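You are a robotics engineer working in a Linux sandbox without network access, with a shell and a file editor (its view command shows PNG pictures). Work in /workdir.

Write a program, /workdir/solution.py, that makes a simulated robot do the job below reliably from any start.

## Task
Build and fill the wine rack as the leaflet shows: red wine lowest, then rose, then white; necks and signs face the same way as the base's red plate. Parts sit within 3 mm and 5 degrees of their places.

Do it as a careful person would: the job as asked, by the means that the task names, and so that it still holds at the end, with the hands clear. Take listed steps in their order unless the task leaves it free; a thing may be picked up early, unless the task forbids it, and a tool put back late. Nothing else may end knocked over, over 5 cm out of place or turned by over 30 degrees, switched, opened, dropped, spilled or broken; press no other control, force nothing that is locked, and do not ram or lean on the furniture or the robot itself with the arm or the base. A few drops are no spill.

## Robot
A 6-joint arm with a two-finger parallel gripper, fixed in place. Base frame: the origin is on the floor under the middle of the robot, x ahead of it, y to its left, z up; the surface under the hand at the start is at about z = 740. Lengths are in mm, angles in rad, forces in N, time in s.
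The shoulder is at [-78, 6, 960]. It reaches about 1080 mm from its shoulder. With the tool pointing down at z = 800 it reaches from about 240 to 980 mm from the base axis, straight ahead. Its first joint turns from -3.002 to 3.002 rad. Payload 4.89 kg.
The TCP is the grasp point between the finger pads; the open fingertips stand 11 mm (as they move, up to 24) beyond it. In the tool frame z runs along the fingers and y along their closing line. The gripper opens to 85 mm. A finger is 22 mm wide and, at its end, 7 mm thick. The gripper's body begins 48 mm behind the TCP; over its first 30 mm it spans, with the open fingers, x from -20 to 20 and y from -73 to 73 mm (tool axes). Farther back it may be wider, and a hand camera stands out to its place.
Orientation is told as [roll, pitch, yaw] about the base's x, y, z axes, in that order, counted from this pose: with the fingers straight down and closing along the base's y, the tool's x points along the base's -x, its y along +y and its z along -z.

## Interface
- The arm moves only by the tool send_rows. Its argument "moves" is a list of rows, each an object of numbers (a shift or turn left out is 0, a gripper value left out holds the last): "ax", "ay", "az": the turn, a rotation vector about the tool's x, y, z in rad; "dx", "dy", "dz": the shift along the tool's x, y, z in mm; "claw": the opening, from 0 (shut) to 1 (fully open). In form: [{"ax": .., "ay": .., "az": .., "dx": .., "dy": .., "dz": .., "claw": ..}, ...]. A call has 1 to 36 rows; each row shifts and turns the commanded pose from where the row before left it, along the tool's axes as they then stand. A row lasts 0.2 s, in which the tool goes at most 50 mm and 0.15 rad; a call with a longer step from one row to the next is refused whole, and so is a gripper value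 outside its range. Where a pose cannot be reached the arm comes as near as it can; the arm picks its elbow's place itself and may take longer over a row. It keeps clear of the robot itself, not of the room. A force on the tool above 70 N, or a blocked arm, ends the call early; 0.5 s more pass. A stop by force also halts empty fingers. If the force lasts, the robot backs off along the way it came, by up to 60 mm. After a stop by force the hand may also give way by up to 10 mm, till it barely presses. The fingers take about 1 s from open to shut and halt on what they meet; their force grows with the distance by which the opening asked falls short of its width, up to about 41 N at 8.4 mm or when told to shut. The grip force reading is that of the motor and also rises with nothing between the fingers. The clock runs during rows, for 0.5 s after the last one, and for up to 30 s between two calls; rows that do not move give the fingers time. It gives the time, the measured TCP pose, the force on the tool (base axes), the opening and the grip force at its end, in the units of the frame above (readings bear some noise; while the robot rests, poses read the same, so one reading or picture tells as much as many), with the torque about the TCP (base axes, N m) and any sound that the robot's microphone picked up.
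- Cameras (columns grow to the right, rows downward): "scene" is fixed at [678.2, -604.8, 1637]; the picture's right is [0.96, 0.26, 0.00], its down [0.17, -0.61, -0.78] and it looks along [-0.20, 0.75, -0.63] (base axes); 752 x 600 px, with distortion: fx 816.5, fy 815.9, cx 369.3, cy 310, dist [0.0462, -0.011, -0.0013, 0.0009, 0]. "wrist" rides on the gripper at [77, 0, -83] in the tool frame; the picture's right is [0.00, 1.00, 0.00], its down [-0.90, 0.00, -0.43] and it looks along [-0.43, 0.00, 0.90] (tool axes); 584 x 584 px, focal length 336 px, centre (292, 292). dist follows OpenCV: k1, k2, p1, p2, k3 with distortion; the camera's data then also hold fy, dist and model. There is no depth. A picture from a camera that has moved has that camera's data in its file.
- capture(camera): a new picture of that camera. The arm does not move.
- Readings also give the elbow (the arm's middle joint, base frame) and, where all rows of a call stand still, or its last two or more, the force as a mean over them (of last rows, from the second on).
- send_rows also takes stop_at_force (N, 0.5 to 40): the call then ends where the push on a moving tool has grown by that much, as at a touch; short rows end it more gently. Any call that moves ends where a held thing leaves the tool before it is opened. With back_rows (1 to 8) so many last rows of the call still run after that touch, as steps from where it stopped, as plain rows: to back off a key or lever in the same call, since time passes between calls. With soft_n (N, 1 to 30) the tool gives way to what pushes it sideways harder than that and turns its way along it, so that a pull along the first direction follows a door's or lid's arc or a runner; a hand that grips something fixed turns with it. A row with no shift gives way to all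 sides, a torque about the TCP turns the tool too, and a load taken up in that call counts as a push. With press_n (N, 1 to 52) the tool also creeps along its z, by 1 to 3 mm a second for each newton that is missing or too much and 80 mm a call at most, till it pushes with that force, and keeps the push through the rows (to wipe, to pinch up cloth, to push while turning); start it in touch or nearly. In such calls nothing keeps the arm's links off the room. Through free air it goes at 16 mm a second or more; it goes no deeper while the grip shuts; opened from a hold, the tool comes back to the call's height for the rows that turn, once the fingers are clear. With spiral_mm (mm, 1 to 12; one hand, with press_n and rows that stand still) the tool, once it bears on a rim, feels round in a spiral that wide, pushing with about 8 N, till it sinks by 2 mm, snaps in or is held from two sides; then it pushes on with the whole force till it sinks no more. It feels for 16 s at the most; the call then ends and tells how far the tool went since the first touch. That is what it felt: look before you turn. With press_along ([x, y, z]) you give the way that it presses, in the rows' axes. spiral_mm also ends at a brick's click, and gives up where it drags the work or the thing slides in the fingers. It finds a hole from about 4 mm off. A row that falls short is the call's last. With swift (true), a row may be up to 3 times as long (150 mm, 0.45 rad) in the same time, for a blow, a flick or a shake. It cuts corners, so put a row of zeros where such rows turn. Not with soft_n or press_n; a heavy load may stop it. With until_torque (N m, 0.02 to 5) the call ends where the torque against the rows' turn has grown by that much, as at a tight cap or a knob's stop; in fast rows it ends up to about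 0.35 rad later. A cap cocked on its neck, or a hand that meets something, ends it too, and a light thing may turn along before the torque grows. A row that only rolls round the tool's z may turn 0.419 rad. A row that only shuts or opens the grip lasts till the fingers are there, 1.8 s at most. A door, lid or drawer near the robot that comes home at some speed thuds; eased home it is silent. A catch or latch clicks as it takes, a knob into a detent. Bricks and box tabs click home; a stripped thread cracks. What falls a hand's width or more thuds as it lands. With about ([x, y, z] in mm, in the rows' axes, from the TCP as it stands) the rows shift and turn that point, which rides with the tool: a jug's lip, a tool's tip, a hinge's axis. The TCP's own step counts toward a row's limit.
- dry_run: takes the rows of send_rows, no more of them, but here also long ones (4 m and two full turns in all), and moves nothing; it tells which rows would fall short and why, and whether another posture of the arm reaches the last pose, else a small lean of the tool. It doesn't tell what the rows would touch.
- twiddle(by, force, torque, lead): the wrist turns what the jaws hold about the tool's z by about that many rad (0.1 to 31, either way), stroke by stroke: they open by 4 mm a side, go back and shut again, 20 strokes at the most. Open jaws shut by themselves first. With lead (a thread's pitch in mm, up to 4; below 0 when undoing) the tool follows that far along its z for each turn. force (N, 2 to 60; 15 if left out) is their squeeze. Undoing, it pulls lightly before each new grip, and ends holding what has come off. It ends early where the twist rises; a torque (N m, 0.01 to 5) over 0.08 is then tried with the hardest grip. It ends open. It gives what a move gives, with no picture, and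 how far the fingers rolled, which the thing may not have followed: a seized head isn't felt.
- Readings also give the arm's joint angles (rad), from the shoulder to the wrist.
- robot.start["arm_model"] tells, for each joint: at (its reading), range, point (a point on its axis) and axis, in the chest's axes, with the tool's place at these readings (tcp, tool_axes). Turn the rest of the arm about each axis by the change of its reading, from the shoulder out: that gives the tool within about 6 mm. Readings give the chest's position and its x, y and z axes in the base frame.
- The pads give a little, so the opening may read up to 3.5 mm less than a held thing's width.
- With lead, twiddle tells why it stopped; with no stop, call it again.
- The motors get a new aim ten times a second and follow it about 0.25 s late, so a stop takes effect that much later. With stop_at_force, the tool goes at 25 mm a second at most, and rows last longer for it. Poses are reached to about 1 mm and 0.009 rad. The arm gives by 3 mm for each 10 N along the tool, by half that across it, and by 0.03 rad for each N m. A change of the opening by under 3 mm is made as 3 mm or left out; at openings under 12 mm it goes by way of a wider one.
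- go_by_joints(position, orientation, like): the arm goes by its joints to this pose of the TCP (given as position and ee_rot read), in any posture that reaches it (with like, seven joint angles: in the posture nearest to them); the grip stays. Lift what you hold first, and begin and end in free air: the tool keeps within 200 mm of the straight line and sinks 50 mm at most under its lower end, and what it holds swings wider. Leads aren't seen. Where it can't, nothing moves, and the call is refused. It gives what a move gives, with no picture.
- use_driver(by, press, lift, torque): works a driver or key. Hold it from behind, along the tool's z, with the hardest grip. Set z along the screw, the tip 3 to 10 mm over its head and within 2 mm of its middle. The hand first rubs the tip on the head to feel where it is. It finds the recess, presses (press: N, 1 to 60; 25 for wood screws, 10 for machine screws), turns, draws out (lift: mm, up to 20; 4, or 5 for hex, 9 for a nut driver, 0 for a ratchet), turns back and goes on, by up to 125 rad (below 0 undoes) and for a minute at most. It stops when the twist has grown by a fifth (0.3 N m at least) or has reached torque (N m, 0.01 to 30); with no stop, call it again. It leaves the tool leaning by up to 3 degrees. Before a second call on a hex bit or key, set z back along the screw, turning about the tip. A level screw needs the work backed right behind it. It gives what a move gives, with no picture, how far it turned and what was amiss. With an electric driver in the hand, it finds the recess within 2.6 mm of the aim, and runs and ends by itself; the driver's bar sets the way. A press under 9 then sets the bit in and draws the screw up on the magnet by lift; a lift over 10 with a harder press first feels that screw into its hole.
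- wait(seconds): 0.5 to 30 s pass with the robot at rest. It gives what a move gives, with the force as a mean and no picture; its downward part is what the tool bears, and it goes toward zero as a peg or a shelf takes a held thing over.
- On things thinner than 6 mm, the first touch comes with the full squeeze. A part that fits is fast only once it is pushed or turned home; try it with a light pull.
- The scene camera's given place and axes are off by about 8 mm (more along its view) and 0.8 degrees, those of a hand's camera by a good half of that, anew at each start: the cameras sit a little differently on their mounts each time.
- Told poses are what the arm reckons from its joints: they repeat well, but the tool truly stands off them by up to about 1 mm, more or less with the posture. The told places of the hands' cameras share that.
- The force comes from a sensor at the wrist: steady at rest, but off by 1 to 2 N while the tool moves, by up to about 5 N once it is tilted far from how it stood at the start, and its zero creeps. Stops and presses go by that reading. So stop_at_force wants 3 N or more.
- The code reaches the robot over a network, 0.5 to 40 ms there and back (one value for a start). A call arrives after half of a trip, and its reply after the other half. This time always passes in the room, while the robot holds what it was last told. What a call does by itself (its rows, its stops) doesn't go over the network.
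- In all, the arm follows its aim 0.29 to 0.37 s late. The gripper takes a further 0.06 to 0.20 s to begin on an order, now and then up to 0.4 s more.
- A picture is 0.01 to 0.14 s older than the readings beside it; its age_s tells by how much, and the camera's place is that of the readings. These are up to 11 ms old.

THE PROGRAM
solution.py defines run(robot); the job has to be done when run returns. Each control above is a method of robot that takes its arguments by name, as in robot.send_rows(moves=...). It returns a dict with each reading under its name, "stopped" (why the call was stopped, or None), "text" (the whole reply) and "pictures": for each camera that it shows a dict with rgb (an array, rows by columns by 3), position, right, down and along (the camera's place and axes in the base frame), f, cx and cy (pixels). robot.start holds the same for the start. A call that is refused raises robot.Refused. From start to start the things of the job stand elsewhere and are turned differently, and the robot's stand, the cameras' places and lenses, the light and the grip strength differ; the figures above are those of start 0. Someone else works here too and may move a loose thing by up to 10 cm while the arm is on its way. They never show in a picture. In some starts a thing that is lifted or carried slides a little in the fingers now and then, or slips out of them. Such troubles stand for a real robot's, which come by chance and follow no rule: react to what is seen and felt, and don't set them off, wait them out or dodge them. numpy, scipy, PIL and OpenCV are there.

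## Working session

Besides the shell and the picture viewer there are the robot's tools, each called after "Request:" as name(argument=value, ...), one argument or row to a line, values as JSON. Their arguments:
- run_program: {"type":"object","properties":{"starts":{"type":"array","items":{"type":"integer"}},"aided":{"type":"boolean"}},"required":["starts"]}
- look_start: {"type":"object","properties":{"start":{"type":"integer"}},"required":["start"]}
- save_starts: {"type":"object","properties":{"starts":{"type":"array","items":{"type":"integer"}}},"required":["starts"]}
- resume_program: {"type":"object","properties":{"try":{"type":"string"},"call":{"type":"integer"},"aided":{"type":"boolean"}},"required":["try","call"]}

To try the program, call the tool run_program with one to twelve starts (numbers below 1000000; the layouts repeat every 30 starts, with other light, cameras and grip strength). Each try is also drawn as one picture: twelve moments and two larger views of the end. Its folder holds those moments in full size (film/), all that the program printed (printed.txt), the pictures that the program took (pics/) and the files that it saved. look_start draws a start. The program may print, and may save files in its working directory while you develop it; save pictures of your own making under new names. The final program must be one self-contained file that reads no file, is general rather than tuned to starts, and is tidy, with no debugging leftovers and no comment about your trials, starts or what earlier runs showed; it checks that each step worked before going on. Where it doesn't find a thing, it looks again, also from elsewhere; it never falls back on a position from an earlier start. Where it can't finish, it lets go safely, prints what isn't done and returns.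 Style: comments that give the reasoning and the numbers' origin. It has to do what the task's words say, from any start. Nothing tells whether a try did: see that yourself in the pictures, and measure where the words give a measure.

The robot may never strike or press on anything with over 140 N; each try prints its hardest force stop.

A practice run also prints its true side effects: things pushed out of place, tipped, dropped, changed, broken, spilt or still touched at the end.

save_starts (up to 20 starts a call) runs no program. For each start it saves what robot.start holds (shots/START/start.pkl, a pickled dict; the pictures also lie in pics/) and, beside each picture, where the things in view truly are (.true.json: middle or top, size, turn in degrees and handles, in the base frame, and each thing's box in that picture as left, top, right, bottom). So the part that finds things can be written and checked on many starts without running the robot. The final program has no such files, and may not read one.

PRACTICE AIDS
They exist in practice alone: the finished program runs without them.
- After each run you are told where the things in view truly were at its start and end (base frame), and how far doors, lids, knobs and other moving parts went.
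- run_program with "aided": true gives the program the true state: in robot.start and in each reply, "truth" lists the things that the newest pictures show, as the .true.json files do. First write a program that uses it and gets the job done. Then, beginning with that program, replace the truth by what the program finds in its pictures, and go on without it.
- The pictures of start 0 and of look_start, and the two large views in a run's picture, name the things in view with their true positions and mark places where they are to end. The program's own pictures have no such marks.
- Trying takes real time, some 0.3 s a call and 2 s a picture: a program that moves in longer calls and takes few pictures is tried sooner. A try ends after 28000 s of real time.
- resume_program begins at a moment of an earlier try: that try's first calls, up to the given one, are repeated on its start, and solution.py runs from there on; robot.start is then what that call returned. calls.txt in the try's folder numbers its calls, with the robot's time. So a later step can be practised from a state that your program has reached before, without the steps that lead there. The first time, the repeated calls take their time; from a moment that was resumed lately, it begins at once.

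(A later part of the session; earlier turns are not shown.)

View /workdir/v/a.png

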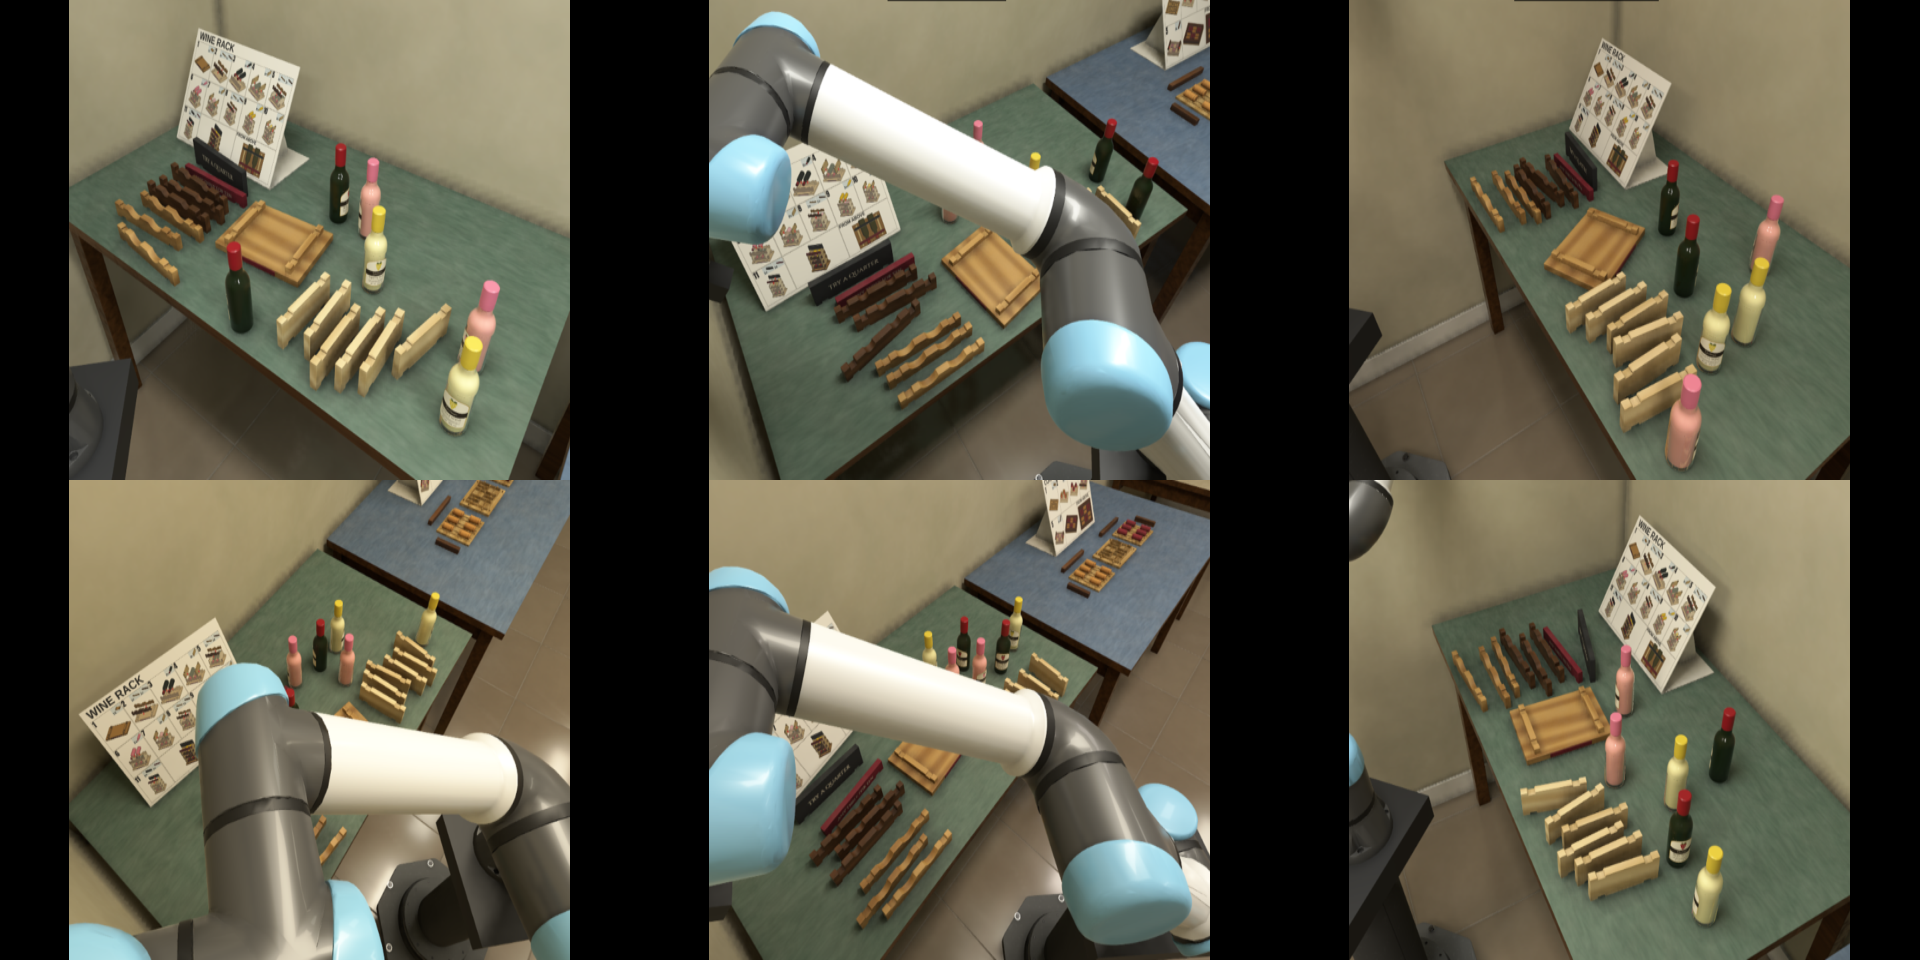

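```bash
cd /workdir && ls && wc -l src/*.py && cat src/00_head.py src/10_kin.py
```

```text
S.pkl
c1.py
c2.py
c3.py
c4.py
c5.py
c6.py
c7.py
c8.py
c9.py
cal.pkl
dev.py
e1.py
e2.py
e3.py
e4.py
e5.py
exp_head.py
fake.py
geo.py
kin.py
lay
lg.sh
mk.sh
mkexp.sh
mont.py
old_90_job.txt
pics
rect.py
runs
shots
solution.py
src
start0
t1.py
t10.py
t2.py
t3.py
t4.py
t5.py
t6.py
t7.py
t8.py
t9.py
tr.py
v
wrap.py
   80 src/00_head.py
   62 src/10_kin.py
  185 src/20_parts.py
  153 src/30_view.py
  164 src/40_fit.py
  270 src/50_find.py
   95 src/60_arm.py
  134 src/70_space.py
  202 src/80_look.py
  359 src/85_plan.py
  166 src/90_job.py
 1870 total
"""Build the wine rack of the leaflet and fill it.

Each of the three levels takes an oak rail (back), a dark rail (front, over the
red plate), two bottles (necks to the front) and two side boards; the two signs
go on top. The notches leave 0.6 mm of play and have 2 mm chamfers, so every
part is measured with the hand camera by fitting its edges: on the table, in
the fingers, and once more in the rack. Lengths are in mm, angles in rad.
"""
import collections
import functools
import itertools

import cv2
import numpy as np
from scipy.optimize import least_squares
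from scipy.spatial.transform import Rotation

# ---------------------------------------------------------------- geometry

EX, EY, EZ = np.eye(3)


def turn(vector):
    return cv2.Rodrigues(np.asarray(vector, float))[0]


def turn_of(matrix):
    return Rotation.from_matrix(matrix).as_rotvec()


def frame(place=(0, 0, 0), axes=np.eye(3)):
    """A pose as a 4 x 4 matrix."""
    pose = np.eye(4)
    pose[:3, :3], pose[:3, 3] = axes, place
    return pose


def level_frame(x, y, z, yaw):
    return frame((x, y, z), turn(EZ * yaw))


def inverse(pose):
    return frame(-pose[:3, :3].T @ pose[:3, 3], pose[:3, :3].T)


def apply(pose, points):
    return np.asarray(points, float) @ pose[:3, :3].T + pose[:3, 3]


def shifted(pose, by):
    return frame(pose[:3, 3] + by, pose[:3, :3])


def blend(a, b, share):
    """The pose that lies this share of the way from a to b."""
    twist = turn_of(a[:3, :3].T @ b[:3, :3])
    return frame(a[:3, 3] + share * (b[:3, 3] - a[:3, 3]), a[:3, :3] @ turn(share * twist))


def gap(a, b):
    """Distance and angle between two poses."""
    return norm(b[:3, 3] - a[:3, 3]), norm(turn_of(a[:3, :3].T @ b[:3, :3]))


def yaw_of(pose):
    return np.arctan2(pose[1, 0], pose[0, 0])


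def wrap(angle, period=2 * np.pi):
    return (angle + period / 2) % period - period / 2


def norm(v):
    return np.sqrt(np.einsum("...i,...i", v, v))


def unit(v):
    return v / np.maximum(norm(v), 1e-9)[..., None]


# ---------------------------------------------------------------- the arm's kinematics

DOWN = np.diag([-1.0, 1.0, -1.0])  # the tool's axes at ee_rot = 0
# Link sizes as robot.start["arm_model"] gives them: the first joint's axis at
# shoulder height, upper arm, forearm, the wrist's two offsets, wrist to TCP.
HUB = np.array([60.0, 0.0, 960.0])
UPPER_ARM, FOREARM, WRIST_ASIDE, WRIST_AHEAD, HAND_LENGTH = 425.0, 392.0, 134.0, 100.0, 242.0
# The joints' ranges, less a margin; the elbow keeps off full stretch and the
# fifth joint off zero, where the arm would swing wildly for a small step.
JOINT_LOW = np.array([-2.9, -1.6, 0.22, -1.1, 0.35, -3.02])
JOINT_HIGH = np.array([2.9, 1.9, 2.7, 4.6, 2.8, 3.02])


def arm_points(q):
    """The tool's pose, and elbow, forearm's end and both wrist centres."""
    out = np.array([np.cos(q[0]), np.sin(q[0]), 0.0])
    aside = np.array([-out[1], out[0], 0.0])
    elbow = HUB + UPPER_ARM * (np.sin(q[1]) * out + np.cos(q[1]) * EZ)
    end = elbow + FOREARM * (np.sin(q[1] + q[2]) * out + np.cos(q[1] + q[2]) * EZ)
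    pitch = q[1] + q[2] - q[3]
    first = end + WRIST_ASIDE * aside
    second = first + WRIST_AHEAD * (np.cos(pitch) * out - np.sin(pitch) * EZ)
    axes = (turn(EZ * q[0]) @ turn(EY * pitch) @ turn(EX * (np.pi / 2 - q[4]))
            @ turn(-EZ * q[5]) @ DOWN)
    return frame(second + HAND_LENGTH * axes[:, 2], axes), elbow, end, first, second


def joints_for(pose):
    """The joint angles for a tool pose in the start's posture, or None."""
    axes = pose[:3, :3]
    wrist = pose[:3, 3] - HAND_LENGTH * axes[:, 2] - HUB
    radius = np.hypot(wrist[0], wrist[1])
    if radius < WRIST_ASIDE + 80:  # nearer, the hand would meet the arm's foot
        return None
    q0 = np.arctan2(wrist[1], wrist[0]) - np.arcsin(WRIST_ASIDE / radius)
    out = np.array([np.cos(q0), np.sin(q0), 0.0])
    ahead = unit(np.cross(axes[:, 2], [-out[1], out[0], 0.0]))
    pitch = np.arctan2(-ahead[2], ahead @ out)
    end = wrist - WRIST_AHEAD * ahead
    a, b = end @ out, end[2]
    bend = (a * a + b * b - UPPER_ARM ** 2 - FOREARM ** 2) / (2 * UPPER_ARM * FOREARM)
    if abs(bend) > 1:
        return None
    q2 = np.arccos(bend)
    q1 = np.arctan2(a, b) - np.arctan2(FOREARM * np.sin(q2), UPPER_ARM + FOREARM * bend)
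    q3 = wrap(q1 + q2 - pitch - 1.8) + 1.8
    rest = (turn(EZ * q0) @ turn(EY * pitch)).T @ axes @ DOWN
    q = np.array([q0, q1, q2, q3, np.pi / 2 - np.arctan2(-rest[1, 2], rest[2, 2]),
                  np.arctan2(rest[0, 1], rest[0, 0])])
    return q if np.all((q > JOINT_LOW) & (q < JOINT_HIGH)) else None


def strain(q):
    """A cost for joints near the ends of their ranges, where a small correction may be out of reach."""
    return np.maximum(1 - np.minimum(q - JOINT_LOW, JOINT_HIGH - q) / 0.22, 0).sum() * 3


def bearing(point):
    """Direction of a point as seen from the arm's first axis."""
    return np.arctan2(point[1] - HUB[1], point[0] - HUB[0])
```

```bash
cd /workdir && cat src/20_parts.py src/30_view.py
```

```text
# ---------------------------------------------------------------- the parts

# Sizes were measured in rectified side views. A part's origin is the middle of
# its underside; x runs along it, y through its thickness and z up.
THICK = 16.0
NOTCH_HALF, NOTCH_DEEP, CHAMFER = 8.6, 6.0, 2.0
BOARD_X, RAIL_Y, CRADLE_X = 92.0, 55.0, 40.0  # where boards, rails and bottles lie in the rack
BOTTLE_R, CAP_R, BOTTLE_LENGTH, CAP_FROM = 26.0, 14.0, 188.0, 146.4
BOTTLE_SIDE = np.array([(0, 22), (1.2, 24.6), (5, BOTTLE_R), (105, BOTTLE_R), (114, 24.8), (120, 22.3), (131, 14.6),
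                        (137, 13.6), (CAP_FROM - 0.1, 13), (CAP_FROM, 13.7), (153, CAP_R), (186.5, CAP_R),
                        (187.5, 12.4)])  # height and radius


def notch(x, mouth, floor):
    """Outline of a chamfered notch, from left to right."""
    lead = mouth + np.sign(floor - mouth) * CHAMFER
    half = [(NOTCH_HALF + CHAMFER, mouth), (NOTCH_HALF + 1e-3, lead), (NOTCH_HALF, floor)]
    return [(x - d, z) for d, z in half] + [(x + d, z) for d, z in half[::-1]]


def cradle(radius, floor, mouth):
    """Outline of a round cradle, from left to right."""
    angles = np.linspace(-1, 1, 7) * np.arccos(1 - (mouth - floor) / radius)
    return list(zip(CRADLE_X + radius * np.sin(angles), floor + radius * (1 - np.cos(angles))))


def mirrored(half):
    return np.array([(-x, z) for x, z in half[::-1]] + half, float)


class Prism:
    """A slab cut to an upper and a lower outline (each given for x > 0)."""

    def __init__(self, upper, lower, thick=THICK, pose=np.eye(4)):
        self.upper, self.lower, self.pose = mirrored(upper), mirrored(lower), pose
        self.low = np.array([self.lower[0, 0], -thick / 2, self.lower[:, 1].min()])
        self.high = np.array([self.lower[-1, 0], thick / 2, self.upper[:, 1].max()])
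        ring = np.vstack([self.lower, self.upper[::-1]])
        ring = np.c_[ring[:, 0], np.zeros(len(ring)), ring[:, 1]]
        after = np.roll(ring, -1, 0)
        outward = unit(np.cross(EY, after - ring))
        edges = []  # each as two ends and the normals of its two faces
        for a, b, face, before in zip(ring, after, outward, np.roll(outward, 1, 0)):
            side = EY * thick / 2
            edges += [(a + side, b + side, face, EY), (a - side, b - side, face, -EY)]
            if face @ before < 0.8:  # a flatter crease does not show
                edges.append((a - side, a + side, face, before))
        self.edges = np.array(edges) @ pose[:3, :3].T
        self.edges[:, :2] += pose[:3, 3]

    def hides(self, eye, points, grown):
        """Which of the points lie behind this slab (all in the part's axes)."""
        into = inverse(self.pose)
        eye, way = apply(into, eye), apply(into, points) - apply(into, eye)
        way[np.abs(way) < 1e-9] = 1e-9
        cuts = np.array([(self.low - grown - eye) / way, (self.high + grown - eye) / way])
        enter, leave = np.maximum(cuts.min(0).max(1), 0), np.minimum(cuts.max(0).min(1), 1)
        hidden = enter < leave
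        steps = enter[hidden, None] + (leave - enter)[hidden, None] * np.linspace(0, 1, 16)
        x = eye[0] + steps * way[hidden, :1]
        z = eye[2] + steps * way[hidden, 2:]
        under = np.minimum(np.interp(x - grown, *self.upper.T), np.interp(x + grown, *self.upper.T))
        over = np.maximum(np.interp(x - grown, *self.lower.T), np.interp(x + grown, *self.lower.T))
        hidden[hidden] = ((z < under + grown) & (z > over - grown)).any(1)
        return hidden


def bar(half, height, notch_x, top):
    return [Prism(top + [(half, height)], notch(notch_x, 0, NOTCH_DEEP) + [(half, 0)])]


PLATE = 18.0  # the base's plate, without its two cleats
LEAN = np.radians(30.8)
PRISMS = {
    "oak rail": bar(118, 36, BOARD_X, cradle(27.0, 22, 36) + notch(BOARD_X, 36, 30)),
    "dark rail": bar(118, 44, BOARD_X, cradle(14.6, 34, 44) + notch(BOARD_X, 44, 30)),
    "side board": bar(81, 66, RAIL_Y, notch(RAIL_Y, 66, 60)),
    "red sign": bar(118, 34, BOARD_X, []),
    "black sign": bar(118, 72, BOARD_X, []),
    "base": [Prism([(125, PLATE)], [(125, 0)], 180)] + [
        Prism(notch(RAIL_Y, 36, 30) + [(81, 36)], [(81, PLATE)], pose=level_frame(x, 0, 0, np.pi / 2))
        for x in (-BOARD_X, BOARD_X)],
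    # The leaflet's face leans back from its lower edge, which is 6 mm over the table; it faces its -y.
    "leaflet": [Prism([(212, 300)], [(212, 0)], 0.1, frame(6 * EZ, turn(-EX * LEAN)))],
}
WINES = ("red wine", "rose wine", "white wine")


class Thing:
    """A part of the job, with the pose in which it was last seen."""

    def __init__(self, kind, pose):
        self.kind, self.pose = kind, pose
        self.is_bottle = kind in WINES
        self.faced = True  # whether the model's front is known to be the thing's
        if self.is_bottle:
            self.low = np.array([-BOTTLE_R, -BOTTLE_R, 0])
            self.high = np.array([BOTTLE_R, BOTTLE_R, BOTTLE_LENGTH])
        elif kind == "leaflet":  # with the foot behind it
            self.low, self.high = np.array([-212.0, 0, 0]), np.array([212.0, 210, 265])
        else:
            self.low, self.high = PRISMS[kind][0].low, PRISMS[kind][0].high.copy()
            self.high[2] = PRISMS[kind][-1].high[2]

    @property
    def middle(self):
        return apply(self.pose, (self.low + self.high) / 2)

    @property
    def upright(self):
        return self.pose[2, 2] > 0.7

    def corners(self):
        return apply(self.pose, list(itertools.product(*zip(self.low, self.high))))

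    def distance(self, points):
        """How far the points are outside of it (notches and cradles count as filled); below zero inside."""
        p = apply(inverse(self.pose), points)
        if self.is_bottle:
            beyond = [np.stack([norm(p[..., :2]) - np.interp(p[..., 2], *BOTTLE_SIDE.T),
                                np.abs(p[..., 2] - BOTTLE_LENGTH / 2) - BOTTLE_LENGTH / 2], -1)]
        elif self.kind == "leaflet":
            beyond = [np.maximum(self.low - p, p - self.high)]
            beyond[0][..., 1] = np.maximum(p[..., 1] - self.high[1], p @ [0, -np.cos(LEAN), np.sin(LEAN)] - 3)
        else:
            local = [(prism, apply(inverse(prism.pose), p)) for prism in PRISMS[self.kind]]
            beyond = [np.maximum(prism.low - q, q - prism.high) for prism, q in local]
        return np.min([norm(np.maximum(out, 0)) + np.minimum(out.max(-1), 0) for out in beyond], 0)

    def hides(self, eye, points, grown):
        """Which points the thing, grown by so much, hides from the eye."""
        way = unit(points - eye)
        along = way @ (self.middle - eye)
        near = norm(self.middle - eye - way * along[:, None]) < norm(self.high - self.low) / 2 + 5
        hidden = np.zeros(len(points), bool)
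        if not near.any():
            return hidden
        if self.is_bottle:
            reach = np.minimum(along[near, None] + np.linspace(-100, 100, 41), norm(points[near] - eye)[:, None])
            hidden[near] = (self.distance(eye + way[near, None] * reach[..., None]) < grown).any(1)
        else:
            into = inverse(self.pose)
            for prism in PRISMS[self.kind]:
                hidden[near] |= prism.hides(apply(into, eye), apply(into, points[near]), grown)
        return hidden

    def outline(self, eye, pitch):
        """Points on the edges that face the eye, `pitch` rad apart, and their directions."""
        eye = apply(inverse(self.pose), eye)
        if self.is_bottle:
            ends = bottle_edges(eye)
        else:
            edges = np.vstack([prism.edges for prism in PRISMS[self.kind]])
            facing = np.einsum("ijk,ik->ij", edges[:, 2:], eye - edges[:, 0]) > 0
            ends = edges[facing.any(1), :2]
        span = ends[:, 1] - ends[:, 0]
        length = np.cumsum(norm(unit(ends[:, 1] - eye) - unit(ends[:, 0] - eye)) / pitch)
        count = np.diff(np.round(length), prepend=0).astype(int)
        edge = np.repeat(np.arange(len(ends)), count)
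        share = (np.arange(len(edge)) - (np.cumsum(count) - count)[edge] + 0.5) / count[edge]
        points = ends[edge, 0] + span[edge] * share[:, None]
        return apply(self.pose, points), unit(span[edge]) @ self.pose[:3, :3].T


def bottle_edges(eye):
    """The bottle's contour and the cap's lower rim, as short lines in the bottle's axes.

    Each cone of the profile turns away from the eye at some angle round the
    axis; the contour runs along it there, and along the rims from cone to cone.
    """
    toward, far = np.arctan2(eye[1], eye[0]), max(np.hypot(eye[0], eye[1]), 1e-3)
    z, radius = BOTTLE_SIDE.T
    cosine = (radius[:-1] + np.diff(radius) / np.diff(z) * (eye[2] - z[:-1])) / far
    angle = np.arccos(np.clip(np.r_[eye[2] - z[0], cosine * 1e-6, z[-1] - eye[2]] * 1e6, -1, 1))
    lines = [((k, angle[k + 1]), (k + 1, angle[k + 1])) for k in np.flatnonzero(np.abs(cosine) < 1)]
    for k in range(len(z)):
        if z[k] == CAP_FROM or not 125 < z[k] < 150:  # the neck is hollow, so its rims make no contour
            first, last = (0, np.pi) if z[k] == CAP_FROM else angle[k:k + 2]
            arc = np.linspace(first, last, int(abs(last - first) / 0.3) + 2)
            lines += [((k, a), (k, b)) for a, b in zip(arc, arc[1:])]
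    lines = np.array(lines)
    index, angle = np.tile(lines[..., 0].astype(int), (2, 1)), toward + np.vstack([lines[..., 1], -lines[..., 1]])
    return np.dstack([radius[index] * np.cos(angle), radius[index] * np.sin(angle), z[index]])


# ---------------------------------------------------------------- the hand and its camera

# The camera's pose in the tool frame, as the pictures' data give it.
MOUNT = frame((77.95, -0.7, -82.77), np.array([(0, 1, 0), (-0.9027, 0, -0.4303), (-0.4303, 0, 0.9027)]).T)
MOUNT[:3, :3] = turn(turn_of(MOUNT[:3, :3]))
MOUNT_SPREAD = np.array([4.0] * 3 + [0.007] * 3)  # the task: a good half of 8 mm and 0.8 degrees
MAX_OPENING = 85.0


def fingertip(opening):
    """How far the tips stand beyond the TCP: they swing on links 57.5 mm long."""
    return np.sqrt(57.5 ** 2 - (opening / 2 - 5.5) ** 2) - 33.0


def hand_boxes(opening):
    """The gripper as boxes (low and high corner in the tool frame), from side views of it."""
    tip, w = fingertip(opening), opening / 2
    finger = [((-11, w, tip - 20), (11, w + 8, tip)),  # the pad
              ((-11, w, tip - 38), (11, w + 12, tip - 20)),
              ((-14, w + 1, tip - 50), (14, w + 22, tip - 38)),  # the knuckle
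              ((-14, w + 14, tip - 62), (14, w + 33, tip - 43))]
    for share in np.linspace(0, 1, 5):  # the inner and the outer link, each as a chain of boxes
        y, z = (1 - share) * (w + 8) + share * 14, (1 - share) * (tip - 46) - share * 66
        finger.append(((-20, y - 7, z - 7), (20, y + 7, z + 6)))
        y, z = (1 - share) * (w + 25) + share * (w / 2 + 44), (1 - share) * (tip - 55) - share * 88
        finger.append(((-14, y - 9, z - 7), (14, y + 8, z + 7)))
    other = [((a[0], -b[1], a[2]), (b[0], -a[1], b[2])) for a, b in finger]
    body = [((-20, -24, -60), (20, 24, -48)), ((-20, -42, -100), (20, 42, -60)),  # the palm
            ((-58, -17, -130), (-28, 17, -80))]  # a box opposite the camera
    return np.array(finger + other + body, float)


class View:
    """A picture of the hand camera, with what is needed to measure in it."""

    def __init__(self, picture, opening, lens):
        self.lens = lens
        self.rgb = np.ascontiguousarray(picture["rgb"], np.uint8)
        self.smooth = cv2.GaussianBlur(self.rgb.astype(np.float32), (0, 0), 0.8)
        self.f, self.centre = picture["f"], np.array([picture["cx"], picture["cy"]]) - 0.5
        axes = np.array([picture["right"], picture["down"], picture["along"]]).T
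        self.told = frame(picture["position"], turn(turn_of(axes)))
        self.tool = self.told @ inverse(MOUNT)
        self.sway = np.eye(4)  # this one posture's share of the arm's error
        self.opening = opening
        self.mask_hand()

    @property
    def pose(self):
        return self.told @ self.lens.offset @ self.sway

    @property
    def eye(self):
        return self.pose[:3, 3]

    def mask_hand(self):
        """Marks the pixels that the gripper leaves free."""
        self.free = np.pad(np.ones(np.subtract(self.smooth.shape[:2], 4), np.uint8), 2)
        pad = self.lens.doubt
        for low, high in hand_boxes(self.opening):
            self.mask(apply(self.tool, list(itertools.product(*zip(low - pad, high + pad)))))

    def mask(self, points):
        """Takes the convex body with these corners out of the free pixels."""
        local = apply(inverse(self.pose), points)
        pixels = local[:, :2] / np.maximum(local[:, 2:], 5) * self.f + self.centre
        cv2.fillConvexPoly(self.free, cv2.convexHull(pixels.round().astype(np.int32)), 0)

    def pixels(self, points):
        local = apply(inverse(self.pose), points)
        ahead = local[..., 2:] > 10
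        return np.where(ahead, local[..., :2] / np.maximum(local[..., 2:], 10) * self.f + self.centre, -1e4)

    def rays(self, pixels):
        flat = (np.asarray(pixels, float) - self.centre) / self.f
        return np.concatenate([flat, np.ones(flat.shape[:-1] + (1,))], -1) @ self.pose[:3, :3].T

    def on_plane(self, pixels, z):
        rays = self.rays(pixels)
        return self.eye + rays * ((z - self.eye[2]) / np.minimum(rays[..., 2], -1e-3))[..., None]

    def sample(self, image, pixels):
        """The image's values at these pixels; 0 outside of it."""
        if not pixels.size:
            return np.zeros(pixels.shape[:-1] + image.shape[2:], image.dtype)
        grid = pixels.reshape(len(pixels), -1, 2).astype(np.float32)
        return cv2.remap(image, grid, None, cv2.INTER_LINEAR).reshape(pixels.shape[:-1] + image.shape[2:])

    def sees(self, points, blockers=(), grown=1.5):
        """Which points lie in the picture, behind neither the hand nor these things."""
        seen = self.sample(self.free, self.pixels(points)) > 0
        for thing in blockers:
            if seen.any():
                seen[seen] = ~thing.hides(self.eye, points[seen], grown)
        return seen


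class Lens:
    """What is known about how the camera truly sits on its mount."""

    def __init__(self):
        self.offset = np.eye(4)
        self.doubt = 9.0  # mm by which the hand may show beside its expected place


def twist_frame(twist):
    return frame(twist[:3], turn(twist[3:]))


def calibrate_by_features(lens, views):
    """First estimate of the mount: rays to the same feature must meet.

    The pictures are taken with the hand turned to different sides, which sets
    the mount's error apart from the features' unknown places.
    """
    sift = cv2.SIFT_create(contrastThreshold=0.015)
    found = [sift.detectAndCompute(cv2.cvtColor(v.rgb, cv2.COLOR_RGB2GRAY), v.free)
             for v in views]
    pairs = []
    for i, j in itertools.combinations(range(len(views)), 2):
        if norm(views[i].eye - views[j].eye) > 400 or min(len(found[i][0]), len(found[j][0])) < 2:
            continue
        for best, second in cv2.BFMatcher().knnMatch(found[i][1], found[j][1], k=2):
            if best.distance < 0.75 * second.distance:
                pairs.append((i, j, *found[i][0][best.queryIdx].pt, *found[j][0][best.trainIdx].pt))
    if len(pairs) < 30:
        return
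    pairs = np.array(pairs)
    told = np.array([v.told for v in views])
    sights = [(told[pairs[:, k].astype(int)],
               unit(np.c_[(pairs[:, 2 + 2 * k:4 + 2 * k] - views[0].centre) / views[0].f, np.ones(len(pairs))]))
              for k in (0, 1)]

    def misses(twist):
        """By how many pixels each pair of rays misses, and how far away they pass."""
        (a, u), (b, v) = [((p @ twist_frame(twist))[:, :3, 3],
                           np.einsum("nij,nj->ni", (p @ twist_frame(twist))[:, :3, :3], ray)) for p, ray in sights]
        across = np.cross(u, v)
        depth = np.sum(np.cross(b - a, v) * across, 1) / np.maximum(norm(across) ** 2, 1e-9)
        return np.sum((b - a) * unit(across), 1) / np.maximum(depth, 100) * views[0].f, depth

    twist = np.zeros(6)
    for scale in (4.0, 1.5, 0.7):
        miss, depth = misses(twist)
        good = (np.abs(miss) < 5 * scale) & (depth > 200) & (depth < 1600)

        def costs(t):  # a false match counts little more than a poor one; the task's spread holds the rest
            return np.r_[np.arctan(misses(t)[0][good] / scale), 2 * t / MOUNT_SPREAD]

        twist = least_squares(costs, twist, x_scale=MOUNT_SPREAD).x
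    lens.offset = twist_frame(twist)
```

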